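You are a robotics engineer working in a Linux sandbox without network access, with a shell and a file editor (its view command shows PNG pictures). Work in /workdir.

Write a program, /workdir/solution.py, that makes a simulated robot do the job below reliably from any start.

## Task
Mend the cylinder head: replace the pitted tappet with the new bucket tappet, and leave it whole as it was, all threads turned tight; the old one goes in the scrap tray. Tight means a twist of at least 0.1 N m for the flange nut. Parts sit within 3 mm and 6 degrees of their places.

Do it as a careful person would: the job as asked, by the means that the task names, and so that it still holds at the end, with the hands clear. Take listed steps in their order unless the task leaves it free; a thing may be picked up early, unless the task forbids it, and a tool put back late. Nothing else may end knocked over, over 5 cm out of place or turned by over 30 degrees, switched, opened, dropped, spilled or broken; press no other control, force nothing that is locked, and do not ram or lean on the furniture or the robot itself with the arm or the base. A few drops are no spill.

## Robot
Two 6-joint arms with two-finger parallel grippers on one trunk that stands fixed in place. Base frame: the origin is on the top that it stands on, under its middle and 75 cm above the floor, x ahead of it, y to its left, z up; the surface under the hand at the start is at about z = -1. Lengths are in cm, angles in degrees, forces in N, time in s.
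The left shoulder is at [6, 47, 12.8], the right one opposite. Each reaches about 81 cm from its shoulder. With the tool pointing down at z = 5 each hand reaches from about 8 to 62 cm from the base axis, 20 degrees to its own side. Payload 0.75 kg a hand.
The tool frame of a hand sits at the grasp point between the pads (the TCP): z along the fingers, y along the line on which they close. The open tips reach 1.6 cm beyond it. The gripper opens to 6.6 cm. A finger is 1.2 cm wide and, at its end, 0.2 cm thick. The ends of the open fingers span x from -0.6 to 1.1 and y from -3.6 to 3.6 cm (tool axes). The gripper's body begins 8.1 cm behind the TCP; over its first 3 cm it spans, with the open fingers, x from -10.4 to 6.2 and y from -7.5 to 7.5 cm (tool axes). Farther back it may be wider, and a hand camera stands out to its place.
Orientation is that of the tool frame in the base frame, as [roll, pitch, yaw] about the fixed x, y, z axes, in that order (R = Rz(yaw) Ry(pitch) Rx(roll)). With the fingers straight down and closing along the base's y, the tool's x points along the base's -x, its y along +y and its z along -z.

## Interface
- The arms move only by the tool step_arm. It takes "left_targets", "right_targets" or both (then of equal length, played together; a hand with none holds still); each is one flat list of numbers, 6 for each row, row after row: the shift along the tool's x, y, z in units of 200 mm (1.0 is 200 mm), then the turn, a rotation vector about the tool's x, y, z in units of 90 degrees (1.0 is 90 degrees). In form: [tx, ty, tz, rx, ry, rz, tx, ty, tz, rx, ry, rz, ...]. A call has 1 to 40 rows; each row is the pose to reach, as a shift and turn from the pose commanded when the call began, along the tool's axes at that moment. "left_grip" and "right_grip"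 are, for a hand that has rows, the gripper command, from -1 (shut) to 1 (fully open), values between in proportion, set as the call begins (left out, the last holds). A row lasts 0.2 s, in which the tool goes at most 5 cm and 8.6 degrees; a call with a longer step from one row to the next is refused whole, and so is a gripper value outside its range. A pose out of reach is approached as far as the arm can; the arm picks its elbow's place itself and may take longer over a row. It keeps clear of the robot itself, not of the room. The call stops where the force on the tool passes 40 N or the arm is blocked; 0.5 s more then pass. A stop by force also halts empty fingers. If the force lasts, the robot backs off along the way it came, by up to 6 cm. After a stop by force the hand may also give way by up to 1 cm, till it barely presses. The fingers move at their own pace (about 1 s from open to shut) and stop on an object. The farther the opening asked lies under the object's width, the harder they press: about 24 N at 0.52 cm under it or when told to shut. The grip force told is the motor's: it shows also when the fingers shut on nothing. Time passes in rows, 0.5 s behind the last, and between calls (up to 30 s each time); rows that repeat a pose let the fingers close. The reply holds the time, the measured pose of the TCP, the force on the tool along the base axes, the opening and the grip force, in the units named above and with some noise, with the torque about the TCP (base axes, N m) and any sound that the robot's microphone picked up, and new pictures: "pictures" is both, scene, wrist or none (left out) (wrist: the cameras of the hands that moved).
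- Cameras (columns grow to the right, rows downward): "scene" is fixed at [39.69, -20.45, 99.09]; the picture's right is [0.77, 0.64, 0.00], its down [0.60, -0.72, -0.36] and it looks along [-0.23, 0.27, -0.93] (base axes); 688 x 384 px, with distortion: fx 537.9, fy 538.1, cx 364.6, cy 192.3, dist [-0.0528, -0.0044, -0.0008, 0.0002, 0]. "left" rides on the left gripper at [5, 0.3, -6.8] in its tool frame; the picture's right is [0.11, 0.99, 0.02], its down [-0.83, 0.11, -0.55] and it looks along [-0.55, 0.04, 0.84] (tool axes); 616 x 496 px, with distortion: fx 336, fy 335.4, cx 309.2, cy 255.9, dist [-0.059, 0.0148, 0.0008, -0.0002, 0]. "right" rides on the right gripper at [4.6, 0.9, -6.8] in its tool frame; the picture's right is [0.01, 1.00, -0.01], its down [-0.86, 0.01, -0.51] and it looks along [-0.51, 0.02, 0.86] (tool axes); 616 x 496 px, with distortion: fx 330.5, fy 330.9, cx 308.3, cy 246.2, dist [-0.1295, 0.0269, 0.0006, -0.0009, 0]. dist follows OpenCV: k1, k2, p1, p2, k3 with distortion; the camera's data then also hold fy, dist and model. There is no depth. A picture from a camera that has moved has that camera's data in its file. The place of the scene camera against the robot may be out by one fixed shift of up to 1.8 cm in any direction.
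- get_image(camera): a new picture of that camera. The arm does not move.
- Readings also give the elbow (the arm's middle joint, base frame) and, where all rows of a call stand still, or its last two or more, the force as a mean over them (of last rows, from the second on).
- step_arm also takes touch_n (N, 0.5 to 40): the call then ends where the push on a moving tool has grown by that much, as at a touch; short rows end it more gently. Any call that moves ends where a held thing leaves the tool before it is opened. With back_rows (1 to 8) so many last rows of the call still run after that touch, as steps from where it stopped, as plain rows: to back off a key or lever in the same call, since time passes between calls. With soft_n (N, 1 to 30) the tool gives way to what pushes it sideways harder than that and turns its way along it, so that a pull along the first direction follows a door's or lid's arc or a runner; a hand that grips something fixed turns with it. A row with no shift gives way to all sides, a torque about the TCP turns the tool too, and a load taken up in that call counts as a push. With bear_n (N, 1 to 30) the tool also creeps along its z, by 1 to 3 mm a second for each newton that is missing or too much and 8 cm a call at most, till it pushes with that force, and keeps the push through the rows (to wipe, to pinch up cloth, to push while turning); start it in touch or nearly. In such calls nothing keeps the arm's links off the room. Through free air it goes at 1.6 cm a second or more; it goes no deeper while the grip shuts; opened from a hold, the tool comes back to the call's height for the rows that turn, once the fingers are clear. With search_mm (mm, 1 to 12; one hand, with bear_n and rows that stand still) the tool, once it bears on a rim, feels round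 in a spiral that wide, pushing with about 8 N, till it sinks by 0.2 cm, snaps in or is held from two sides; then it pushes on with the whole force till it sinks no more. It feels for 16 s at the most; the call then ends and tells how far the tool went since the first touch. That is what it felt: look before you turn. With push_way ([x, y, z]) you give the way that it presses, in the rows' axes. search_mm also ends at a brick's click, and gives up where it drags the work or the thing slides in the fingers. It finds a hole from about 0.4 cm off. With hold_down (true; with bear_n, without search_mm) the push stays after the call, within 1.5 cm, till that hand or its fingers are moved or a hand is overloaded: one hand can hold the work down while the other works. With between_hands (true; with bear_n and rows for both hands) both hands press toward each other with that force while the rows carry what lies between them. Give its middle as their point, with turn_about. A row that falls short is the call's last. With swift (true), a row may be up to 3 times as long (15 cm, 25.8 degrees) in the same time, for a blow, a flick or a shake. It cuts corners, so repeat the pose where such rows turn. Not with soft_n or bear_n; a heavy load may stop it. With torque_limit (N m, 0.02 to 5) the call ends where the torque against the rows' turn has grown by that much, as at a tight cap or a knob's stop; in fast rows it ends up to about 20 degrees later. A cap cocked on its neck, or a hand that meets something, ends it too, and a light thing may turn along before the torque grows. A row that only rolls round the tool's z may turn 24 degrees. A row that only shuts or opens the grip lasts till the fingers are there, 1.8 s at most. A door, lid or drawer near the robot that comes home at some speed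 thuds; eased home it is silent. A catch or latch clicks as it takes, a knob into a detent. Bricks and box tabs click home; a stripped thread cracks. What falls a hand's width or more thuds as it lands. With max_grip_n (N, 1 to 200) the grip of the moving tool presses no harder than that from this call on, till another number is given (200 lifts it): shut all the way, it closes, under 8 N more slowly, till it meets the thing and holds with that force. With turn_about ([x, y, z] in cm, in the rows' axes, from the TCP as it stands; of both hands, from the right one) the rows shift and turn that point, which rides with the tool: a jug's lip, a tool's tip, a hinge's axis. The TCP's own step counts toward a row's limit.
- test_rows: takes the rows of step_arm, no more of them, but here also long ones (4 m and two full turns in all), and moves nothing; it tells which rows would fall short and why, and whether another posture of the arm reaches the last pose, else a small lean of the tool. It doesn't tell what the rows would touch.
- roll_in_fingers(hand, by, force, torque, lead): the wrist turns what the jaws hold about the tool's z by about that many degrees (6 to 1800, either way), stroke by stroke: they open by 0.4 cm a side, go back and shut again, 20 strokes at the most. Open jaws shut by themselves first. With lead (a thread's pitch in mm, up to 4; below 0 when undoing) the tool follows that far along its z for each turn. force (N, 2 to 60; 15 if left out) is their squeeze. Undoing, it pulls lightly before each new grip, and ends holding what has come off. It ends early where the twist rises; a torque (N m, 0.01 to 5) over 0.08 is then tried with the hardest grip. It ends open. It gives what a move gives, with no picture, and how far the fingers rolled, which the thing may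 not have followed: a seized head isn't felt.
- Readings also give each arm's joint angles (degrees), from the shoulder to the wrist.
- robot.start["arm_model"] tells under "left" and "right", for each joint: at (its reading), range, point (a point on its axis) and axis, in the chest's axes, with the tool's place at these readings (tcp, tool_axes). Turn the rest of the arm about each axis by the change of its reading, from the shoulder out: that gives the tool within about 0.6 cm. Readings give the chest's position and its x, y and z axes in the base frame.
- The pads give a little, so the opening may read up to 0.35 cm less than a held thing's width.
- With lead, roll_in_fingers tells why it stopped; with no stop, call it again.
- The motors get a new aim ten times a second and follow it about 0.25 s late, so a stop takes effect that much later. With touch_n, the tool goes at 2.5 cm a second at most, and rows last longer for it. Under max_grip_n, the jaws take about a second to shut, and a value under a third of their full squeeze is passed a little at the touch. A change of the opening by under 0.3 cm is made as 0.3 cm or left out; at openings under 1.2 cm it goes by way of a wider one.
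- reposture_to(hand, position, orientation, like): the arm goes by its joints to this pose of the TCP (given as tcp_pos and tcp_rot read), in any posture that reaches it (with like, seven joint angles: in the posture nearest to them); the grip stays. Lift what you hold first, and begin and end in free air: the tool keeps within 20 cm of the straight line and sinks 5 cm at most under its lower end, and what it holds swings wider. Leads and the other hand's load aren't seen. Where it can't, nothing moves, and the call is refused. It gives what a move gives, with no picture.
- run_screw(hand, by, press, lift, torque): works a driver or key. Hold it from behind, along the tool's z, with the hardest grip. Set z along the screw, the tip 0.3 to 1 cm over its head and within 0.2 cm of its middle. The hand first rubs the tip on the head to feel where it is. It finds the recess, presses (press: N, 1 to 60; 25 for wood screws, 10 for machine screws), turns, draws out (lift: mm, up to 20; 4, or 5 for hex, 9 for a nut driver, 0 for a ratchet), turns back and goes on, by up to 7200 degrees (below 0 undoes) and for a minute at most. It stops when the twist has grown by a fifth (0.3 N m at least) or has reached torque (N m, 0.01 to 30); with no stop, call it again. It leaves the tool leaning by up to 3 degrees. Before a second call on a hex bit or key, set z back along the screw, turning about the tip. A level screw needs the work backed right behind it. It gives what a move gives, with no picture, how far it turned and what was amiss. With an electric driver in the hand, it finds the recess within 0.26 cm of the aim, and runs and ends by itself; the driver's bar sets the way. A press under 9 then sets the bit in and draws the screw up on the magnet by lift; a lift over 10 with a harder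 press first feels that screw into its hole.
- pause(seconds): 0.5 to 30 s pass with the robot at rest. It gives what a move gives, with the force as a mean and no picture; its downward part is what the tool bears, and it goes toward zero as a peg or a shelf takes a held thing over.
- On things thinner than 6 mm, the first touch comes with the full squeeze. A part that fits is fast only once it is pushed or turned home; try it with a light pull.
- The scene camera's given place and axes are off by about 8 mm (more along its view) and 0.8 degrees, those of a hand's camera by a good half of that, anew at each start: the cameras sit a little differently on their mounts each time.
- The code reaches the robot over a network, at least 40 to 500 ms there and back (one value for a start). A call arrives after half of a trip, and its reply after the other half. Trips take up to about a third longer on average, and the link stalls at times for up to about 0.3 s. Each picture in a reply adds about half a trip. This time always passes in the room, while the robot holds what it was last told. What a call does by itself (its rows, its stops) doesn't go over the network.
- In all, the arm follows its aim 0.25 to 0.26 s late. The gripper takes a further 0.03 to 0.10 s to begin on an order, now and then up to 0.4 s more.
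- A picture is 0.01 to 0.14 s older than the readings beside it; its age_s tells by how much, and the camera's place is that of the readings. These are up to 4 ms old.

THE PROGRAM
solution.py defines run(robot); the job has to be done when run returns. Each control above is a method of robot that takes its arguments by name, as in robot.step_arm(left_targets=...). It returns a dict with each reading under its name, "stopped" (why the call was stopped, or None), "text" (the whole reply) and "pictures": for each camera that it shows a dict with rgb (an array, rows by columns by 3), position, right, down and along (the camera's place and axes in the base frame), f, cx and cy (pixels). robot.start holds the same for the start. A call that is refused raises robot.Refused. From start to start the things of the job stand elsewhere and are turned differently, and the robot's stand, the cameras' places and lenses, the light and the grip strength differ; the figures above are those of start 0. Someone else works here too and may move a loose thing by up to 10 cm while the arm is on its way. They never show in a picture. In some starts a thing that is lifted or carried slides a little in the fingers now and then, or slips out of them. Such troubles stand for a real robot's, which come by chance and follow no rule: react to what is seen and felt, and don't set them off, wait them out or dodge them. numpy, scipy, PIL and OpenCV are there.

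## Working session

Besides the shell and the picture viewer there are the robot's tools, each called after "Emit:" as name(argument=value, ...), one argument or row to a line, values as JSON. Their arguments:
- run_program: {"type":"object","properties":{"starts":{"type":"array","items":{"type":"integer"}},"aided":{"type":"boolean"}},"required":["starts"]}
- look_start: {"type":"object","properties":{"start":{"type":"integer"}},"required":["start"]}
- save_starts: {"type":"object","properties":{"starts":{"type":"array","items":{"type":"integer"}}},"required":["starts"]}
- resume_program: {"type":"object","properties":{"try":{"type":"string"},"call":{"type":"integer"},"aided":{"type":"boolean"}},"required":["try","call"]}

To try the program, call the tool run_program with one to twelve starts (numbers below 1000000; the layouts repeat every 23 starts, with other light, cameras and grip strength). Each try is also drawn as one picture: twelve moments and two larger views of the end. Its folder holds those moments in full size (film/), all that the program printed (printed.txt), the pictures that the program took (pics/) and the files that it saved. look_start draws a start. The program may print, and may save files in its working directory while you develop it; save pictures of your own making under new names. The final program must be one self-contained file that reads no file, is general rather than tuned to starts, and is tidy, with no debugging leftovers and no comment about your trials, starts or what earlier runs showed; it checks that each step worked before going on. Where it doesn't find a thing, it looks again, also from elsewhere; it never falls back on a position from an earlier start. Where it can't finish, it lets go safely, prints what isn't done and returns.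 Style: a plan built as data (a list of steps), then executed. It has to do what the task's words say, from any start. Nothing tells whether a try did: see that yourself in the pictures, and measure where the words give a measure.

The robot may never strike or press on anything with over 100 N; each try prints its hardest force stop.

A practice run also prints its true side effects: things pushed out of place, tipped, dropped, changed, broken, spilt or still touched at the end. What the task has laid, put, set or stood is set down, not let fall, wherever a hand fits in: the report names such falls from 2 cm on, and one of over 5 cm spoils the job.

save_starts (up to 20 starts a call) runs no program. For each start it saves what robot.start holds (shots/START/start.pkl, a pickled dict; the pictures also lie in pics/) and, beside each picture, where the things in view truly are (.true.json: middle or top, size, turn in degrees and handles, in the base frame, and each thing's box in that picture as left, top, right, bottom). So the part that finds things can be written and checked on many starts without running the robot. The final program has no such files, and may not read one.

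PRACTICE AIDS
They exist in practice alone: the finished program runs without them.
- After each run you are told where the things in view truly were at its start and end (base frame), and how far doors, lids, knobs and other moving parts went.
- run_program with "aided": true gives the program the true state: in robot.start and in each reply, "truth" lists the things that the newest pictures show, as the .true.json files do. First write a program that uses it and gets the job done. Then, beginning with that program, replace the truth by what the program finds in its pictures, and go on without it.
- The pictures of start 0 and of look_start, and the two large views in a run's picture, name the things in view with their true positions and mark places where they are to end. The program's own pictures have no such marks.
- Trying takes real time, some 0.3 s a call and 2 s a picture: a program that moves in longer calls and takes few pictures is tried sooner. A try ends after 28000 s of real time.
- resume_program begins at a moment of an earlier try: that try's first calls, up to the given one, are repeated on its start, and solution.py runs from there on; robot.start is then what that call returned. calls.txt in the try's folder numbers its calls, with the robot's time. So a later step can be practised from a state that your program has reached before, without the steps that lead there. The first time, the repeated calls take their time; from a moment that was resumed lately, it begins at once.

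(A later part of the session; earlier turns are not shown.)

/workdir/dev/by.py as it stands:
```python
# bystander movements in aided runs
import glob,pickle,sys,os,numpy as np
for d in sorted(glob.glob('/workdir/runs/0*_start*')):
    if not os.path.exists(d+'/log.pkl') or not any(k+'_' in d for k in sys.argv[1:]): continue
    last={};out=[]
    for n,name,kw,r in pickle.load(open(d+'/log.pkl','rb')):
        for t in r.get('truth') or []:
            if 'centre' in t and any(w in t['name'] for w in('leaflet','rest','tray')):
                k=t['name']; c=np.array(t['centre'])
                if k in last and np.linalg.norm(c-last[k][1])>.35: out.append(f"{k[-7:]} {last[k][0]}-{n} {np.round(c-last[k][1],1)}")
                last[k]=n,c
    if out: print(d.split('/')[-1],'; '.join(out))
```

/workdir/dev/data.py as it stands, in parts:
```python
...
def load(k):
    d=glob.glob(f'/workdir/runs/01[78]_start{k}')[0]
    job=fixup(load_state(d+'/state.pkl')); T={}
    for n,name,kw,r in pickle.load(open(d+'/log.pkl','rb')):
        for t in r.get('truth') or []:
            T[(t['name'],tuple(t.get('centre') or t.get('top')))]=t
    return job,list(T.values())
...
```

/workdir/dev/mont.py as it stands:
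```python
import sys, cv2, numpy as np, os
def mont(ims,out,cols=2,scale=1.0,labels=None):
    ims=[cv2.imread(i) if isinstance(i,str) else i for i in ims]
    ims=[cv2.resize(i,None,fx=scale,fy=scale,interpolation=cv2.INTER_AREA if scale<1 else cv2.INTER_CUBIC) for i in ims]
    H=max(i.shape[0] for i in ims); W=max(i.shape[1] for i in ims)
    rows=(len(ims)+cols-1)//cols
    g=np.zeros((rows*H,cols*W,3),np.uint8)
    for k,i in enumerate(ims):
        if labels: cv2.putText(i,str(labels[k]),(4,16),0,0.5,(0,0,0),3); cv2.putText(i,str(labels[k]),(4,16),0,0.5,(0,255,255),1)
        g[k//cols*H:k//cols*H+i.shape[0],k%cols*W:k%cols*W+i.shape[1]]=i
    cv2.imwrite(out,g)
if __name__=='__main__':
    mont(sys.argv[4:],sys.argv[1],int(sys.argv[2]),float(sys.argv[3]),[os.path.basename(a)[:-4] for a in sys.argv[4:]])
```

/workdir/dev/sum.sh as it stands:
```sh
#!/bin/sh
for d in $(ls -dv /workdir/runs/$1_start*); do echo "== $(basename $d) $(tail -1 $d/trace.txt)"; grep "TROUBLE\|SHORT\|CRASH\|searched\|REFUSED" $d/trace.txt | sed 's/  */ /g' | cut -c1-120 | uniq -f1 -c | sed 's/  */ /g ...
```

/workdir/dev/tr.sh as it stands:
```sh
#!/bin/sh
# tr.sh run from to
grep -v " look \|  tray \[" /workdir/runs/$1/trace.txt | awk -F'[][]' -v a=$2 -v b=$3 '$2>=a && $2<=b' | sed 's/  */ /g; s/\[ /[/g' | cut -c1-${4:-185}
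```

Emit:
run_program(
  starts=[116,117,118,126,128,129,130,131,132,133,134,135],
  aided=true,
)

```text
start 116: the program ran to its end; ended at 2177 s after 900 calls; force stops 0; side effects: none; picture: runs/039_start116/film.png
truly, at the start (base frame, cm): bucket tappet middle [16.7, 4.3, 9.0], turned -97.0 degrees; bucket tappet middle [15.7, -4.2, 9.0], turned -97.0 degrees; bucket tappet middle [14.7, -12.7, 9.0], turned -97.0 degrees; bucket tappet middle [16.8, -25.3, 1.2], turned 155.0 degrees; camshaft middle [15.7, -4.5, 12.0], turned -97.0 degrees; cam bearing cap middle [16.0, -1.8, 12.7], turned -97.0 degrees; cam bearing cap middle [15.0, -10.3, 12.7], turned -97.0 degrees; flange nut middle [13.9, -1.5, 14.3], turned 148.0 degrees; flange nut middle [18.1, -2.0, 14.5], turned -166.0 degrees; flange nut middle [12.8, -10.1, 14.3], turned -97.0 degrees; flange nut middle [17.1, -10.6, 14.3], turned -97.0 degrees; pitted tappet middle [14.2, -16.4, 9.0], turned -97.0 degrees; scrap tray top [0.7, -25.6, 0.3], turned 59.0 degrees; camshaft rest middle [7.3, 28.7, 2.1], turned -97.0 degrees; cylinder head leaflet middle [43.4, -3.5, 13.2], turned -95.0 degrees; red scrap tray middle [0.7, -25.6, 1.1], turned -121.0 degrees
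truly, at the end (base frame, cm): bucket tappet middle [16.7, 4.3, 9.0], turned -97.0 degrees; bucket tappet middle [16.3, 0.6, 9.0], turned -97.0 degrees; bucket tappet middle [15.7, -4.2, 9.0], turned -97.0 degrees; bucket tappet middle [15.3, -7.9, 9.0], turned -97.0 degrees; bucket tappet middle [14.7, -12.7, 9.0], turned -97.0 degrees; bucket tappet middle [14.2, -16.4, 9.0], turned 162.0 degrees; camshaft middle [15.7, -4.5, 12.0], turned -97.0 degrees; cam bearing cap middle [16.0, -1.8, 12.7], turned -97.0 degrees; cam bearing cap middle [15.0, -10.3, 12.7], turned -97.0 degrees; flange nut middle [13.9, -1.5, 14.3], turned -12.0 degrees; flange nut middle [18.1, -2.0, 14.3], turned -74.0 degrees; flange nut middle [12.8, -10.1, 14.3], turned -13.0 degrees; flange nut middle [17.1, -10.6, 14.3], turned 46.0 degrees; pitted tappet middle [0.7, -25.5, 1.6], turned 23.0 degrees; scrap tray top [0.7, -25.6, 0.3], turned 59.0 degrees; camshaft rest middle [7.3, 28.7, 2.1], turned -97.0 degrees
The head is mended.

start 117: the program ran to its end; ended at 2080 s after 907 calls; force stops 0; side effects: none; picture: runs/039_start117/film.png
truly, at the start (base frame, cm): bucket tappet middle [1.6, -30.1, 0.6], turned -175.0 degrees; camshaft middle [15.7, -1.9, 10.8], turned -83.0 degrees; cam bearing cap middle [15.4, 0.7, 11.5], turned -83.0 degrees; cam bearing cap middle [16.4, -7.4, 11.5], turned -83.0 degrees; flange nut middle [13.4, 0.5, 13.0], turned -83.0 degrees; flange nut middle [17.4, 0.9, 13.0], turned -83.0 degrees; flange nut middle [14.3, -7.7, 13.0], turned 134.0 degrees; flange nut middle [18.4, -7.2, 13.2], turned -141.0 degrees; scrap tray top [21.6, -29.4, -0.2], turned 13.0 degrees; red scrap tray middle [21.6, -29.4, 0.6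], turned -167.0 degrees
truly, at the end (base frame, cm): 
While trying to slacken the second nut a little: the second nut does not turn.
The head is mended.

start 118: the program ran to its end; ended at 2150 s after 808 calls; force stops 3, the hardest at 51 N; side effects: none; picture: runs/039_start118/film.png
truly, at the start (base frame, cm): bucket tappet middle [16.2, 3.9, 8.3], turned -98.0 degrees; bucket tappet middle [15.7, 0.1, 8.3], turned -98.0 degrees; bucket tappet middle [15.1, -4.9, 8.3], turned -98.0 degrees; bucket tappet middle [14.6, -8.6, 8.3], turned -98.0 degrees; bucket tappet middle [-8.1, -35.3, 0.3], turned 86.0 degrees; bucket tappet middle [13.4, -17.3, 8.3], turned -98.0 degrees; camshaft middle [15.0, -5.2, 11.4], turned -98.0 degrees; cam bearing cap middle [15.4, -2.4, 12.1], turned -98.0 degrees; cam bearing cap middle [14.3, -11.1, 12.1], turned -98.0 degrees; flange nut middle [13.2, -2.1, 13.7], turned 127.0 degrees; flange nut middle [17.6, -2.7, 13.7], turned -98.0 degrees; flange nut middle [12.1, -10.8, 13.7], turned 79.0 degrees; flange nut middle [16.4, -11.4, 13.8], turned -71.0 degrees; pitted tappet middle [13.9, -13.6, 8.3], turned -98.0 degrees; scrap tray top [16.2, -29.4, -0.6], turned -107.0 degrees; red scrap tray middle [16.2, -29.4, 0.2], turned 73.0 degrees
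truly, at the end (base frame, cm): bucket tappet middle [16.2, 3.9, 8.3], turned -98.0 degrees; bucket tappet middle [15.7, 0.1, 8.3], turned -98.0 degrees; bucket tappet middle [15.1, -4.9, 8.3], turned -98.0 degrees; bucket tappet middle [14.6, -8.6, 8.3], turned -98.0 degrees; bucket tappet middle [13.9, -13.5, 8.3], turned -102.0 degrees; bucket tappet middle [13.4, -17.3, 8.3], turned -98.0 degrees; camshaft middle [15.1, -5.0, 11.4], turned -98.0 degrees; cam bearing cap middle [15.4, -2.3, 12.1], turned -98.0 degrees; cam bearing cap middle [14.3, -11.0, 12.1], turned -98.0 degrees; flange nut middle [13.2, -2.1, 13.7], turned -104.0 degrees; flange nut middle [17.6, -2.7, 13.7], turned -47.0 degrees; flange nut middle [12.1, -10.8, 13.7], turned 16.0 degrees; flange nut middle [16.4, -11.4, 13.7], turned 69.0 degrees; pitted tappet middle [16.1, -29.6, 0.7], turned 20.0 degrees; scrap tray top [16.2, -29.4, -0.6], turned -107.0 degrees; red scrap tray middle [16.2, -29.4, 0.2], turned 73.0 degrees
While trying to fit the new tappet in place of the pitted tappet: the right hand does not get down to the new tappet.
The head is mended.

start 126: the program ran to its end; ended at 1993 s after 855 calls; force stops 0; side effects: none; picture: runs/039_start126/film.png
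truly, at the start (base frame, cm): 
truly, at the end (base frame, cm): 
While trying to take the camshaft off and lay it aside: the camshaft slipped out of the fingers.
The head is mended.

start 128: the program ran to its end; ended at 2163 s after 795 calls; force stops 0; side effects: none; picture: runs/039_start128/film.png
truly, at the start (base frame, cm): 
truly, at the end (base frame, cm): 
While trying to fit the new tappet in place of the pitted tappet: the new tappet slipped out of the fingers.
While trying to put the second bearing cap back: the second bearing cap is no longer where it was.
The head is mended.

start 129: the program ran to its end; ended at 1663 s after 709 calls; force stops 0; side effects: none; picture: runs/039_start129/film.png
truly, at the start (base frame, cm): bucket tappet middle [14.5, 4.6, 9.1], turned -90.0 degrees; bucket tappet middle [4.4, -26.4, 1.2], turned -151.0 degrees; bucket tappet middle [14.5, -7.8, 9.1], turned -90.0 degrees; bucket tappet middle [14.4, -12.8, 9.1], turned -90.0 degrees; bucket tappet middle [14.4, -16.5, 9.1], turned -90.0 degrees; camshaft middle [14.5, -4.4, 12.1], turned -90.0 degrees; cam bearing cap middle [14.5, -1.6, 12.9], turned -90.0 degrees; cam bearing cap middle [14.4, -10.3, 12.9], turned -90.0 degrees; flange nut middle [12.3, -1.6, 14.4], turned -90.0 degrees; flange nut middle [16.7, -1.6, 14.5], turned 116.0 degrees; flange nut middle [12.3, -10.3, 14.5], turned 109.0 degrees; flange nut middle [16.6, -10.3, 14.4], turned -90.0 degrees; pitted tappet middle [14.5, -4.1, 9.1], turned -90.0 degrees; scrap tray top [15.1, -28.6, 0.3], turned -13.0 degrees; red scrap tray middle [15.1, -28.6, 1.2], turned 167.0 degrees; cylinder head leaflet middle [34.9, -5.6, 14.0], turned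 -90.0 degrees
truly, at the end (base frame, cm): bucket tappet middle [14.5, 4.6, 9.1], turned -90.0 degrees; bucket tappet middle [14.5, 0.9, 9.1], turned -90.0 degrees; bucket tappet middle [14.5, -4.1, 9.1], turned -38.0 degrees; bucket tappet middle [14.5, -7.8, 9.1], turned -90.0 degrees; bucket tappet middle [14.4, -12.8, 9.1], turned -90.0 degrees; bucket tappet middle [14.4, -16.5, 9.1], turned -90.0 degrees; camshaft middle [14.5, -4.3, 12.1], turned -90.0 degrees; cam bearing cap middle [14.5, -1.7, 12.9], turned -90.0 degrees; cam bearing cap middle [14.4, -10.2, 12.9], turned -90.0 degrees; flange nut middle [12.3, -1.6, 14.4], turned 15.0 degrees; flange nut middle [16.7, -1.6, 14.4], turned 73.0 degrees; flange nut middle [12.3, -10.3, 14.4], turned -45.0 degrees; flange nut middle [16.6, -10.3, 14.4], turned 14.0 degrees; pitted tappet middle [15.4, -28.4, 1.6], turned 130.0 degrees; scrap tray top [15.1, -28.5, 0.3], turned -13.0 degrees; red scrap tray middle [15.1, -28.5, 1.2], turned 167.0 degrees
The head is mended.

start 130: the program ran to its end; ended at 1897 s after 763 calls; force stops 0; side effects: none; picture: runs/039_start130/film.png
truly, at the start (base frame, cm): bucket tappet middle [15.7, -17.7, 8.2], turned 86.0 degrees; bucket tappet middle [16.0, -14.0, 8.2], turned 86.0 degrees; bucket tappet middle [28.6, 1.5, 0.4], turned 63.0 degrees; bucket tappet middle [16.9, -0.5, 8.2], turned 86.0 degrees; camshaft middle [16.3, -8.8, 11.2], turned 86.0 degrees; cam bearing cap middle [16.1, -11.5, 11.9], turned 86.0 degrees; cam bearing cap middle [16.8, -3.0, 11.9], turned 86.0 degrees; flange nut middle [18.3, -11.7, 13.4], turned 86.0 degrees; flange nut middle [14.0, -11.4, 13.4], turned 86.0 degrees; flange nut middle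 [18.9, -3.1, 13.6], turned -100.0 degrees; flange nut middle [14.6, -2.8, 13.6], turned -100.0 degrees; pitted tappet middle [16.6, -5.4, 8.2], turned 86.0 degrees; scrap tray top [15.1, 19.3, -0.5], turned 105.0 degrees; red scrap tray middle [15.1, 19.3, 0.3], turned -75.0 degrees; camshaft rest middle [22.7, -38.8, 1.1], turned 44.0 degrees
truly, at the end (base frame, cm): bucket tappet middle [15.7, -17.7, 8.2], turned 86.0 degrees; bucket tappet middle [16.0, -14.0, 8.2], turned 86.0 degrees; bucket tappet middle [16.6, -5.3, 8.2], turned -4.0 degrees; bucket tappet middle [16.9, -0.5, 8.2], turned 86.0 degrees; camshaft middle [16.4, -8.7, 11.2], turned 86.0 degrees; cam bearing cap middle [16.1, -11.5, 11.9], turned 86.0 degrees; cam bearing cap middle [16.8, -2.9, 11.9], turned 86.0 degrees; flange nut middle [18.3, -11.7, 13.4], turned -63.0 degrees; flange nut middle [14.0, -11.4, 13.4], turned 171.0 degrees; flange nut middle [18.9, -3.1, 13.4], turned -3.0 degrees; flange nut middle [14.6, -2.8, 13.4], turned -6.0 degrees; pitted tappet middle [15.8, 19.8, 0.8], turned -117.0 degrees; scrap tray top [15.2, 19.1, -0.5], turned 105.0 degrees; camshaft rest middle [22.7, -38.8, 1.1], turned 44.0 degrees; red scrap tray middle [15.2, 19.1, 0.3], turned -75.0 degrees
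While trying to put the first bearing cap back: the first bearing cap is no longer where it was.
While trying to put the first bearing cap back: the right hand does not get down to the first bearing cap.
The head is mended.

start 131: the program ran to its end; ended at 2053 s after 874 calls; force stops 0; side effects: none; picture: runs/039_start131/film.png
truly, at the start (base frame, cm): bucket tappet middle [17.5, 2.4, 8.2], turned -93.0 degrees; bucket tappet middle [17.0, -6.3, 8.2], turned -93.0 degrees; bucket tappet middle [4.7, -29.6, 0.3], turned -73.0 degrees; bucket tappet middle [16.4, -18.8, 8.2], turned -93.0 degrees; camshaft middle [17.0, -6.6, 11.2], turned -93.0 degrees; cam bearing cap middle [17.2, -3.9, 12.0], turned -93.0 degrees; cam bearing cap middle [16.7, -12.6, 12.0], turned -93.0 degrees; flange nut middle [15.0, -3.7, 13.5], turned -93.0 degrees; flange nut middle [19.3, -4.0, 13.7], turned -177.0 degrees; flange nut middle [14.6, -12.5, 13.5], turned -93.0 degrees; flange nut middle [18.9, -12.7, 13.5], turned -93.0 degrees; pitted tappet middle [16.6, -15.0, 8.2], turned -93.0 degrees; cylinder head leaflet middle [38.7, -21.7, 11.7], turned -88.0 degrees; red scrap tray middle [20.6, -33.1, 0.2], turned 130.0 degrees; shampoo bottle middle [33.3, 80.1, 5.1], turned -93.0 degrees; polish bottle middle [25.8, 80.5, 5.1], turned -93.0 degrees
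truly, at the end (base frame, cm): bucket tappet middle [17.5, 2.4, 8.2], turned -93.0 degrees; bucket tappet middle [17.3, -1.4, 8.2], turned -93.0 degrees; bucket tappet middle [17.0, -6.3, 8.2], turned -93.0 degrees; bucket tappet middle [16.9, -10.1, 8.2], turned -93.0 degrees; bucket tappet middle [16.6, -15.0, 8.2], turned 114.0 degrees; bucket tappet middle [16.4, -18.8, 8.2], turned -93.0 degrees; camshaft middle [17.0, -6.5, 11.2], turned -93.0 degrees; cam bearing cap middle [17.1, -3.8, 12.0], turned -93.0 degrees; cam bearing cap middle [16.7, -12.5, 12.0], turned -93.0 degrees; flange nut middle [15.0, -3.7, 13.5], turned 8.0 degrees; flange nut middle [19.3, -4.0, 13.5], turned -175.0 degrees; flange nut middle [14.6, -12.5, 13.5], turned 7.0 degrees; flange nut middle [18.9, -12.7, 13.5], turned 5.0 degrees; pitted tappet middle [20.6, -33.1, 0.7], turned -40.0 degrees; scrap tray top [20.6, -33.1, -0.6], turned -50.0 degrees; red scrap tray middle [20.6, -33.1, 0.2], turned 130.0 degrees
The head is mended.

start 132: the program ran to its end; ended at 1787 s after 829 calls; force stops 0; side effects: none; picture: runs/039_start132/film.png
truly, at the start (base frame, cm): bucket tappet middle [12.9, -16.7, 8.4], turned 87.0 degrees; bucket tappet middle [13.1, -13.1, 8.4], turned 87.0 degrees; bucket tappet middle [16.0, 29.7, 0.9], turned -119.0 degrees; bucket tappet middle [13.6, -4.8, 8.4], turned 87.0 degrees; bucket tappet middle [13.9, -0.1, 8.4], turned 87.0 degrees; bucket tappet middle [14.1, 3.5, 8.4], turned 87.0 degrees; camshaft middle [13.4, -8.1, 11.3], turned 87.0 degrees; cam bearing cap middle [13.2, -10.7, 12.0], turned 87.0 degrees; cam bearing cap middle [13.7, -2.4, 12.0], turned 87.0 degrees; flange nut middle [15.3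, -10.9, 13.6], turned 67.0 degrees; flange nut middle [11.2, -10.6, 13.7], turned 109.0 degrees; flange nut middle [15.8, -2.6, 13.5], turned 87.0 degrees; flange nut middle [11.6, -2.3, 13.5], turned 87.0 degrees; pitted tappet middle [13.4, -8.4, 8.4], turned 87.0 degrees; scrap tray top [11.4, 16.6, 0.0], turned 133.0 degrees; camshaft rest middle [21.0, -37.4, 1.6], turned 36.0 degrees
truly, at the end (base frame, cm): bucket tappet middle [12.9, -16.7, 8.4], turned 87.0 degrees; bucket tappet middle [13.1, -13.1, 8.4], turned 87.0 degrees; bucket tappet middle [13.4, -8.4, 8.4], turned -36.0 degrees; bucket tappet middle [13.6, -4.8, 8.4], turned 87.0 degrees; bucket tappet middle [13.9, -0.1, 8.4], turned 87.0 degrees; bucket tappet middle [14.1, 3.5, 8.4], turned 87.0 degrees; camshaft middle [13.4, -8.0, 11.3], turned 87.0 degrees; cam bearing cap middle [13.2, -10.7, 12.0], turned 87.0 degrees; cam bearing cap middle [13.7, -2.4, 12.0], turned 87.0 degrees; flange nut middle [15.3, -10.9, 13.5], turned 139.0 degrees; flange nut middle [11.2, -10.6, 13.5], turned 76.0 degrees; flange nut middle [15.8, -2.6, 13.5], turned 21.0 degrees; flange nut middle [11.6, -2.3, 13.5], turned 137.0 degrees; pitted tappet middle [11.7, 16.5, 1.2], turned 126.0 degrees; scrap tray top [11.4, 16.5, 0.0], turned 133.0 degrees; camshaft rest middle [21.0, -37.4, 1.6], turned 36.0 degrees
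The head is mended.

start 133: the program ran to its end; ended at 1946 s after 780 calls; force stops 0; side effects: none; picture: runs/039_start133/film.png
truly, at the start (base frame, cm): bucket tappet middle [14.1, -13.5, 8.7], turned 88.0 degrees; bucket tappet middle [14.4, -4.8, 8.7], turned 88.0 degrees; bucket tappet middle [14.8, 4.0, 8.7], turned 88.0 degrees; bucket tappet middle [31.3, 18.1, 0.7], turned 122.0 degrees; camshaft middle [14.4, -4.5, 11.7], turned 88.0 degrees; cam bearing cap middle [14.3, -7.2, 12.4], turned 88.0 degrees; cam bearing cap middle [14.7, 1.5, 12.4], turned 88.0 degrees; flange nut middle [16.5, -7.3, 14.0], turned 88.0 degrees; flange nut middle [12.2, -7.2, 14.1], turned 14.0 degrees; flange nut middle [16.9, 1.4, 14.0], turned 88.0 degrees; flange nut middle [12.5, 1.6, 14.0], turned 88.0 degrees; pitted tappet middle [14.9, 7.7, 8.7], turned 88.0 degrees; scrap tray top [17.9, 27.5, -0.2], turned -82.0 degrees; red scrap tray middle [17.9, 27.5, 0.7], turned 98.0 degrees; camshaft rest middle [29.3, -35.4, 1.4], turned 80.0 degrees
truly, at the end (base frame, cm): bucket tappet middle [14.1, -13.5, 8.7], turned 88.0 degrees; bucket tappet middle [14.4, -4.8, 8.7], turned 88.0 degrees; bucket tappet middle [14.8, 4.0, 8.7], turned 88.0 degrees; bucket tappet middle [14.9, 7.7, 8.7], turned 175.0 degrees; camshaft middle [14.5, -4.4, 11.7], turned 88.0 degrees; cam bearing cap middle [14.3, -7.2, 12.4], turned 88.0 degrees; cam bearing cap middle [14.7, 1.4, 12.4], turned 88.0 degrees; flange nut middle [16.5, -7.3, 14.0], turned 81.0 degrees; flange nut middle [12.2, -7.2, 14.0], turned -160.0 degrees; flange nut middle [16.9, 1.4, 14.0], turned 85.0 degrees; flange nut middle [12.5, 1.6, 14.0], turned -40.0 degrees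; pitted tappet middle [17.8, 27.8, 1.1], turned -140.0 degrees; scrap tray top [17.9, 27.4, -0.2], turned -82.0 degrees; camshaft rest middle [29.3, -35.4, 1.4], turned 80.0 degrees; red scrap tray middle [17.9, 27.4, 0.7], turned 98.0 degrees
While trying to put the first bearing cap back: the first bearing cap is no longer where it was.
The head is mended.

start 134: the program ran to its end; ended at 2113 s after 882 calls; force stops 0; side effects: none; picture: runs/039_start134/film.png
truly, at the start (base frame, cm): bucket tappet middle [14.5, 4.9, 8.0], turned -80.0 degrees; bucket tappet middle [15.1, 1.4, 8.0], turned -80.0 degrees; bucket tappet middle [15.9, -3.2, 8.0], turned -80.0 degrees; bucket tappet middle [16.5, -6.6, 8.0], turned -80.0 degrees; bucket tappet middle [3.4, -13.2, 0.6], turned -173.0 degrees; bucket tappet middle [17.8, -14.7, 8.0], turned -80.0 degrees; camshaft middle [15.9, -3.4, 10.8], turned -80.0 degrees; cam bearing cap middle [15.5, -0.9, 11.5], turned -80.0 degrees; cam bearing cap middle [16.9, -8.9, 11.5], turned -80.0 degrees; flange nut middle [13.5, -1.2, 13.0], turned -80.0 degrees; flange nut middle [17.5, -0.5, 13.2], turned -132.0 degrees; flange nut middle [14.8, -9.3, 13.1], turned -72.0 degrees; flange nut middle [18.9, -8.6, 13.0], turned -80.0 degrees; pitted tappet middle [17.3, -11.2, 8.0], turned -80.0 degrees; scrap tray top [11.0, -27.0, -0.2], turned -56.0 degrees; cylinder head leaflet middle [46.9, -12.9, 12.4], turned -93.0 degrees
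truly, at the end (base frame, cm): bucket tappet middle [14.5, 4.9, 8.0], turned -80.0 degrees; bucket tappet middle [15.1, 1.4, 8.0], turned -80.0 degrees; bucket tappet middle [15.9, -3.2, 8.0], turned -80.0 degrees; bucket tappet middle [16.5, -6.6, 8.0], turned -80.0 degrees; bucket tappet middle [17.3, -11.2, 8.0], turned 29.0 degrees; bucket tappet middle [17.8, -14.7, 8.0], turned -80.0 degrees; camshaft middle [15.9, -3.4, 10.8], turned -80.0 degrees; cam bearing cap middle [15.4, -0.9, 11.5], turned -80.0 degrees; cam bearing cap middle [16.8, -8.9, 11.5], turned -80.0 degrees; flange nut middle [13.5, -1.2, 13.0], turned -99.0 degrees; flange nut middle [17.5, -0.5, 13.0], turned -79.0 degrees; flange nut middle [14.8, -9.3, 13.0], turned 41.0 degrees; flange nut middle [18.9, -8.6, 13.0], turned -19.0 degrees; pitted tappet middle [11.0, -26.4, 1.0], turned 121.0 degrees; scrap tray top [11.1, -26.9, -0.2], turned -56.0 degrees; red scrap tray middle [11.1, -26.9, 0.6], turned 124.0 degrees
While trying to take the camshaft off and lay it aside: the camshaft does not stand where it was put.
The head is mended.

start 135: the program ran to its end; ended at 1657 s after 707 calls; force stops 0; side effects: none; picture: runs/039_start135/film.png
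truly, at the start (base frame, cm): bucket tappet middle [8.7, -32.9, 0.4], turned 56.0 degrees; bucket tappet middle [15.4, 1.0, 8.3], turned -82.0 degrees; bucket tappet middle [16.2, -3.9, 8.3], turned -82.0 degrees; bucket tappet middle [16.7, -7.6, 8.3], turned -82.0 degrees; bucket tappet middle [17.4, -12.5, 8.3], turned -82.0 degrees; bucket tappet middle [17.9, -16.2, 8.3], turned -82.0 degrees; camshaft middle [16.2, -4.2, 11.3], turned -82.0 degrees; cam bearing cap middle [15.8, -1.4, 12.1], turned -82.0 degrees; cam bearing cap middle [17.0, -10.1, 12.1], turned -82.0 degrees; flange nut middle [13.6, -1.7, 13.6], turned -82.0 degrees; flange nut middle [18.0, -1.1, 13.6], turned -82.0 degrees; flange nut middle [14.9, -10.4, 13.8], turned 61.0 degrees; flange nut middle [19.2, -9.7, 13.6], turned -82.0 degrees; pitted tappet middle [14.9, 4.8, 8.3], turned -82.0 degrees; scrap tray top [21.2, -26.8, -0.5], turned -90.0 degrees; red scrap tray middle [21.2, -26.8, 0.3], turned 90.0 degrees
truly, at the end (base frame, cm): bucket tappet middle [14.9, 4.8, 8.3], turned -101.0 degrees; bucket tappet middle [15.4, 1.0, 8.3], turned -82.0 degrees; bucket tappet middle [16.2, -3.9, 8.3], turned -82.0 degrees; bucket tappet middle [16.7, -7.6, 8.3], turned -82.0 degrees; bucket tappet middle [17.4, -12.5, 8.3], turned -82.0 degrees; bucket tappet middle [17.9, -16.2, 8.3], turned -82.0 degrees; camshaft middle [16.2, -4.1, 11.3], turned -82.0 degrees; cam bearing cap middle [15.8, -1.4, 12.1], turned -82.0 degrees; cam bearing cap middle [17.1, -10.0, 12.1], turned -82.0 degrees; flange nut middle [13.6, -1.7, 13.6], turned 86.0 degrees; flange nut middle [18.0, -1.1, 13.6], turned 83.0 degrees; flange nut middle [14.9, -10.4, 13.6], turned 90.0 degrees; flange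 nut middle [19.2, -9.7, 13.6], turned 146.0 degrees; pitted tappet middle [21.2, -26.5, 0.8], turned -15.0 degrees; scrap tray top [21.2, -26.7, -0.5], turned -90.0 degrees; red scrap tray middle [21.2, -26.7, 0.3], turned 90.0 degrees
While trying to screw the fourth nut on: the fourth nut is no longer where it was.
The head is mended.
```

```bash
cd /workdir; sh dev/sum.sh 039 | grep -v searched; cd dev; python3 by.py 039; cd ..; grep -n "SHORT\|fetch new\|STEP fit" runs/039_start118/trace.txt | cut -c1-200
```

```text
== 039_start116 [900] END cpu 112.43
== 039_start117 [907] END cpu 92.21
 1 [52] TROUBLE the second nut does not turn
== 039_start118 [808] END cpu 139.8
 1 [344] SHORT [-33.73 31.82 -8.35] stopped in row 15 (right hand): the force on the tool passed its limit at 40 N (the rea
 1 [385] TROUBLE the right hand does not get down to the new tappet
 force stops at 148 344 624
== 039_start126 [855] END cpu 155.6
 1 [377] TROUBLE the camshaft slipped out of the fingers
== 039_start128 [795] END cpu 112.99
 1 [397] TROUBLE the new tappet slipped out of the fingers
 1 [458] TROUBLE the second bearing cap is no longer where it was
== 039_start129 [709] END cpu 135.96
== 039_start130 [763] END cpu 135.46
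 1 [394] TROUBLE the first bearing cap is no longer where it was
 1 [405] TROUBLE the right hand does not get down to the first bearing cap
== 039_start131 [874] END cpu 129.0
== 039_start132 [829] END cpu 102.65
== 039_start133 [780] END cpu 97.63
 1 [426] TROUBLE the first bearing cap is no longer where it was
== 039_start134 [882] END cpu 172.79
 1 [398] TROUBLE the camshaft does not stand where it was put
== 039_start135 [707] END cpu 123.81
 1 [594] TROUBLE the fourth nut is no longer where it was
237:[344]   SHORT [-33.73  31.82  -8.35] stopped in row 15 (right hand): the force on the tool passed its limit at 40 N (the readings are from after the stop); the commanded pose is now the measured o
276:[377] STEP fit the new tappet in place of the pitted tappet
277:[377]  fetch new tappet right cost 0.46 yaw 14.45 lean 10.0
283:[385] STEP fit the new tappet in place of the pitted tappet
284:[385]  fetch new tappet right cost 0.47 yaw -90.55 lean 10.0
```

```bash
cd /workdir; sh dev/tr.sh 039_start118 341 347 170; sh dev/tr.sh 039_start118 146 149 150; sh dev/tr.sh 039_start118 622 625 150; sh dev/tr.sh 039_start118 377 396 150; python3 - <<'E'
import pickle,numpy as np
L=pickle.load(open('runs/039_start118/log.pkl','rb'))
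for n,name,kw,r in L:
    if n in(147,148,343,344,345,623,624): print(n,r['right_tcp_pos'],r['right_tcp_rot'],r['right_joint angles'],r['right_contact_force'],r['right_elbow'],(r['stopped'] or '')[:100], [l[:200] for l in r['text'].split('\n') if 'sound' in l or 'heard' in l or 'back' in l][:2])
E
sh dev/tr.sh 039_start130 393 414 150;  sh dev/tr.sh 039_start134 392 404 150
```

```text
[343] sight second bearing cap at [48.09 -39.06 -0.05] tilt 0.0 ERR [-0.07 0.13 -0.01] 0 ttilt 0 score 0.81 moved [-0.01 -0.02 0.05]
[343] STEP take the camshaft off and lay it aside
[343] take_out camshaft right yaw 81.95 lean 0.0
[343] route right [14.46 -6.87 16.93] 81.95 cost 0.22 top 27.89 44
[344] SHORT [-33.73 31.82 -8.35] stopped in row 15 (right hand): the force on the tool passed its limit at 40 N (the readings are from after the stop); the commanded pose
[345] route right [14.46 -6.87 16.93] 81.95 cost 0.57 top 27.25 28
[146] hold first nut at [2.2 -27.33 5.98] tilt 0.9 ERR [-0.08 -0.09 -0.04] 0 ttilt 2 score 0.67 slid [-0.01 0. 0.01] [0.1 -0.54 0.32]
[148] press [-0.04 0.18 -0.13] [2. 1. 3.5] stopped in row 9 (right hand): the force on the tool passed its limit at 51 N (the readings are from after 
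[623] hover third nut [0.03 -0.06 -0.1 ] 0.26
[624] press [0.01 0.04 -0.12] [-0.1 0.2 -0.1] stopped in row 8 (right hand): the force on the tool passed its limit at 40 N (the readings are from aft
[377] sight pitted tappet at [15.53 -29.87 0.86] tilt 0.0 ERR [0.04 -0.05 -0.12] ttilt 0 score 0.84 moved [0.04 0.03 0.11]
[377] STEP fit the new tappet in place of the pitted tappet
[377] fetch new tappet right cost 0.46 yaw 14.45 lean 10.0
[377] route right [-8.44 -35.15 6.67] 14.45 cost 0.25 top 28.0 60
[379] sight new tappet at [-8.71 -35.28 0.44] tilt 0.0 ERR [-0.1 0.11 -0.08] ttilt 0 score 0.71 moved [-0.13 -0.09 -0.04]
[379] route right [-8.57 -35.24 4.21] 14.45 cost 0.17 top 6.38 5
[380] sight new tappet at [-8.75 -35.29 0.43] tilt 0.0 ERR [-0.05 0.11 -0.08] ttilt 0 score 0.72 moved [-0.04 -0.01 -0.01]
[385] TROUBLE the right hand does not get down to the new tappet
[385] STEP fit the new tappet in place of the pitted tappet
[385] fetch new tappet right cost 0.47 yaw -90.55 lean 10.0
[385] route right [-8.75 -35.44 6.62] -90.55 cost 0.67 top 28.0 72
[388] sight new tappet at [-8.69 -35.21 0.43] tilt 0.0 ERR [0.18 0.07 -0.12] ttilt 0 score 0.79 moved [0.06 0.08 0. ]
[389] sight new tappet at [-8.71 -35.2 0.45] tilt 0.0 ERR [0.19 0.05 -0.14] ttilt 0 score 0.77 moved [-0.01 0.02 0.01]
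[392] hold new tappet at [-8.77 -35.18 0.46] tilt 0.4 ERR [0.22 0.09 -0.06] ttilt 0 score 0.73 slid [0.02 -0.01 -0.02] [0.13 -0.34 0.02]
[393] route right [13.44 -14.07 19.04] 82.01 cost 0.48 top 19.04 38
[394] hold new tappet home [0.51 -0.2 8.06] tilt 1.3 ERR [0.07 -0.05 -0.05] ttilt 2 score 0.67 slid [0. -0. 0.] [0.03 -0.03 0.02]
[396] hold new tappet home [0.03 0.03 1.64] tilt 1.0 ERR [0.02 -0.04 -0.03] ttilt 1 score 0.75 slid [0.01 -0. -0.02] [-0.28 0.29 0.07]
147 [1.63, -25.9, 2.24] [179.6, 3.2, -85.7] [101.7, -12.7, 0.0, 147.7, 0.0, 41.8, 7.3] [-1.2, 2.3, 6.3] [6.21, -47.82, 43.4]  []
148 [1.45, -25.85, 0.98] [179.2, 3.9, -85.7] [101.9, -10.5, 0.0, 149.0, 0.5, 37.5, 7.1] [2.0, 1.0, 3.5] [5.88, -46.59, 43.41] stopped in row 9 (right hand): the force on the tool passed its limit at 51 N (the readings are from []
343 [49.13, -38.11, 5.02] [-177.6, 1.4, -95.3] [11.4, 21.2, 0.0, 95.9, 0.7, 60.3, -73.6] [-2.3, -0.2, -7.8] [22.11, -43.78, 38.61]  []
344 [48.94, -37.99, 25.36] [178.8, 0.8, -95.7] [11.3, 17.6, 0.0, 61.3, 1.2, 102.0, -72.8] [15.1, 3.4, 8.8] [20.5, -44.11, 39.59] stopped in row 15 (right hand): the force on the tool passed its limit at 40 N (the readings are fro []
345 [47.81, -38.21, 27.34] [179.1, 0.9, -95.5] [11.4, 15.6, 0.0, 60.5, 1.1, 104.5, -72.9] [-1.6, -0.2, -9.3] [19.5, -44.29, 40.08]  []
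623 [11.34, -10.14, 16.72] [178.5, 3.2, -125.9] [81.8, 1.3, 0.0, 100.2, -0.1, 75.0, 27.6] [2.2, 2.8, -1.8] [6.9, -40.4, 42.69]  []
624 [11.32, -10.04, 16.28] [178.0, 3.6, -125.9] [81.8, 1.3, 0.0, 101.2, 0.1, 73.5, 27.6] [-0.1, 0.2, -0.1] [6.9, -40.4, 42.69] stopped in row 8 (right hand): the force on the tool passed its limit at 40 N (the readings are from []
[393] seated camshaft home [0.1 0.01 0.06] tilt 0.1 ERR [0.04 0.07 0.02] 0 ttilt 0 score 0.73 lodged 0.0
[393] STEP put the first bearing cap back
[393] fetch first bearing cap right cost 0.0 yaw 146.08 lean 0.0
[393] route right [25.74 -46.92 5.25] 146.08 cost 0.09 top 16.25 31
[394] sight first bearing cap at [24.61 -46.11 -0.02] tilt 0.0 ERR [-6.64 -5. 0.11] 6 ttilt 0 score 0.04 moved [-1.38 0.98 -0. ]
[394] TROUBLE the first bearing cap is no longer where it was
[394] STEP put the first bearing cap back
[394] route right [28.76 -47.8 19.77] 140.0 cost 0.0 top 19.77 10
[395] candidate first bearing cap 0.44 [27.73 -56.7 -0.94] 0.0
[395] candidate first bearing cap 0.17 [25.93 -35.7 -0.94] 90.0
[395] candidate first bearing cap 0.14 [19.33 -41.7 -0.94] 90.0
[395] route right [27.5 -54.4 8.57] 120.0 cost 0.0 top 19.77 9
[396] recognise first bearing cap at [27.71 -56.76 -0.09] tilt 0.0 ERR [-0.05 0.09 -0.03] 0 ttilt 0 scores [(0, 0.44), (0, 0.84), (90, 0.65), (90, 0.5
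[396] route right [26.15 -56.7 8.59] -40.0 cost 0.08 top 17.59 40
[398] verdict first bearing cap at [27.69 -56.76 -0.08] tilt 0.0 ERR [0.09 -0.06 -0.04] 0 ttilt 0 scores [(0, 63, 0.66), (0, 111, 0.86), (90, 42, 0.59
[398] fetch first bearing cap right cost 0.48 yaw 145.65 lean 16.0
[398] route right [27.35 -56.52 5.15] 145.65 cost 0.35 top 8.16 36
[399] sight first bearing cap at [27.7 -56.75 -0.05] tilt 0.0 ERR [-0.08 0.05 -0.08] 0 ttilt 0 score 0.83 moved [0.01 0. 0.03]
[400] sight first bearing cap at [27.68 -56.77 -0.05] tilt 0.0 ERR [-0.09 0.07 -0.09] 0 ttilt 0 score 0.82 moved [-0.02 -0.01 0.01]
[405] TROUBLE the right hand does not get down to the first bearing cap
[405] STEP put the first bearing cap back
[405] fetch first bearing cap right cost 0.88 yaw -34.21 lean 16.0
[405] fetch first bearing cap right cost 0.14 yaw -34.21 lean 0.0
[405] route right [27.93 -56.93 5.22] -34.21 cost 0.63 top 10.22 40
[407] sight first bearing cap at [27.69 -56.77 -0.07] tilt 0.0 ERR [0.1 -0.07 -0.03] 0 ttilt 0 score 0.83 moved [0.01 -0. -0.03]
[408] sight first bearing cap at [27.66 -56.75 -0.07] tilt 0.0 ERR [0.14 -0.07 -0.04] 0 ttilt 0 score 0.81 moved [-0.03 0.02 0. ]
[412] hold first bearing cap at [27.64 -56.82 -0.05] tilt 1.0 ERR [0.17 -0.06 -0.06] 0 ttilt 0 score 0.73 slid [-0.01 -0. -0.02] [0.18 -1.01 0.01]
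[413] free_place first bearing cap [24. -57. 0.79] 175.54 tilt 0.0 room 7.18 cost 0.29
[413] route right [24.24 -57.02 7.22] -4.45 cost 0.1 top 7.22 11
[414] hold first bearing cap at [23.99 -56.85 5.7 ] tilt 0.6 ERR [0.12 -0. -0.01] 0 ttilt 1 score 0.76 slid [0.01 -0. -0.01] [-0.28 0.4 -0.27]
[392] hold camshaft at [28.1 -29.26 7.49] tilt 1.3 ERR [-0.02 0.06 0.09] 0 ttilt 2 score 0.71 slid [0. 0. -0.01] [0.3 0.13 -0.1 ]
[394] press [0.04 0.12 -0.24] [-2.2 0.7 6.1] None
[395] press [0.1 0.11 -0.1 ] [-1.4 2.3 21.4] None
[398] sight camshaft at [28.73 -29.44 1.03] tilt 2.9 ERR [-0.14 0.05 0.36] -1 ttilt 7 score 0.49 moved [0.46 -0.05 0.13]
[398] TROUBLE the camshaft does not stand where it was put
[398] STEP take the camshaft off and lay it aside
[399] candidate camshaft 0.14 [28.7 -31.19 -0.39] 0.0
[399] candidate camshaft 0.07 [27.5 -38.99 -0.39] 120.0
[399] candidate camshaft 0.02 [28.1 -35.69 -0.39] 120.0
[400] recognise camshaft at [28.73 -29.59 1.25] tilt 8.0 ERR [-0.04 0.03 0.13] 0 ttilt 7 scores [(8, 0.55), (8, 0.55), (121, 0.46), (116, 0.46), (122,
[401] verdict camshaft at [28.78 -29.54 1.2 ] tilt 5.1 ERR [0.08 0.05 0.16] 0 ttilt 7 scores [(2, 163, 0.57), (5, 199, 0.6), (126, 109, 0.53), (108, 7
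[402] route right [26.7 -42.28 12.66] 80.0 cost 0.04 top 12.98 23
[403] STEP see that the first nut lies aside
[403] STEP see that the second nut lies aside
[403] STEP see that the third nut lies aside
[403] STEP see that the fourth nut lies aside
[403] STEP see that the first bearing cap lies aside
[403] STEP see that the second bearing cap lies aside
[403] STEP find the pitted tappet
[404] rust [0. 0. 0. 0. 0.38 0.03]
```

```bash
cd /workdir; python3 dev/mont.py view/b.png 2 1.0 runs/039_start118/film/00_0s.png runs/038_start116/film/00_0s.png runs/038_start127/film/00_0s.png runs/039_start135/film/00_0s.png; grep -h "SHORT" runs/03[2-9]_start*/trace.txt runs/02[5-8]_start*/trace.txt | cut -c1-110 | head -30
```

```text
[320]   SHORT [-0.38  0.23 -2.01] None
[321]   SHORT [-0.35  0.22 -2.  ] None
[322]   SHORT [-0.35  0.21 -2.  ] None
[150]   SHORT [-0.14 -0.08 -3.01] None
[151]   SHORT [-0.1  -0.07 -2.97] None
[152]   SHORT [-0.1  -0.07 -2.97] None
[164]   SHORT [-0.42  0.18 -1.97] None
[165]   SHORT [-0.38  0.16 -1.94] None
[166]   SHORT [-0.38  0.16 -1.94] None
[62]   SHORT [ 0.21 -0.12 -6.72] stopped in row 20 (right hand): the force on the tool passed its limit at 66 
[66]   SHORT [ 0.05 -0.09 -2.01] None
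[67]   SHORT [ 0.05 -0.09 -2.01] None
[68]   SHORT [ 0.05 -0.09 -2.01] None
[477]   SHORT [-0.07 -0.08  1.56] None
[344]   SHORT [-33.73  31.82  -8.35] stopped in row 15 (right hand): the force on the tool passed its limit at
[505]   SHORT [ 0.12 -0.11  1.86] None
[376]   SHORT [-2.08  1.96 -0.34] stopped in row 37 (right hand): the force on the tool passed its limit at 40
[315]   SHORT [-0.02  0.01 -1.98] None
[316]   SHORT [ 0.07 -0.01 -1.99] stopped in row 2 (right hand): the force on the tool passed its limit at 57 
[30]   SHORT [ 0.11 -0.06  1.52] None
[569]   SHORT [  1.54  -8.26 -10.82] None
[570]   SHORT [  1.25  -8.18 -11.06] None
[571]   SHORT [  0.98  -8.1  -11.37] None
[588]   SHORT [-0.23 -0.48 -3.19] None
[589]   SHORT [-0.28 -0.49 -2.47] None
[590]   SHORT [-0.27 -0.52 -1.72] None
[617]   SHORT [-1.3  -2.35 -2.21] None
[618]   SHORT [-1.16 -2.25 -2.29] None
[619]   SHORT [-0.86 -2.19 -2.3 ] None
[242]   SHORT [ 2.46  2.19 -0.12] stopped in row 7 (right hand): the force on the tool passed its limit at 40 
```

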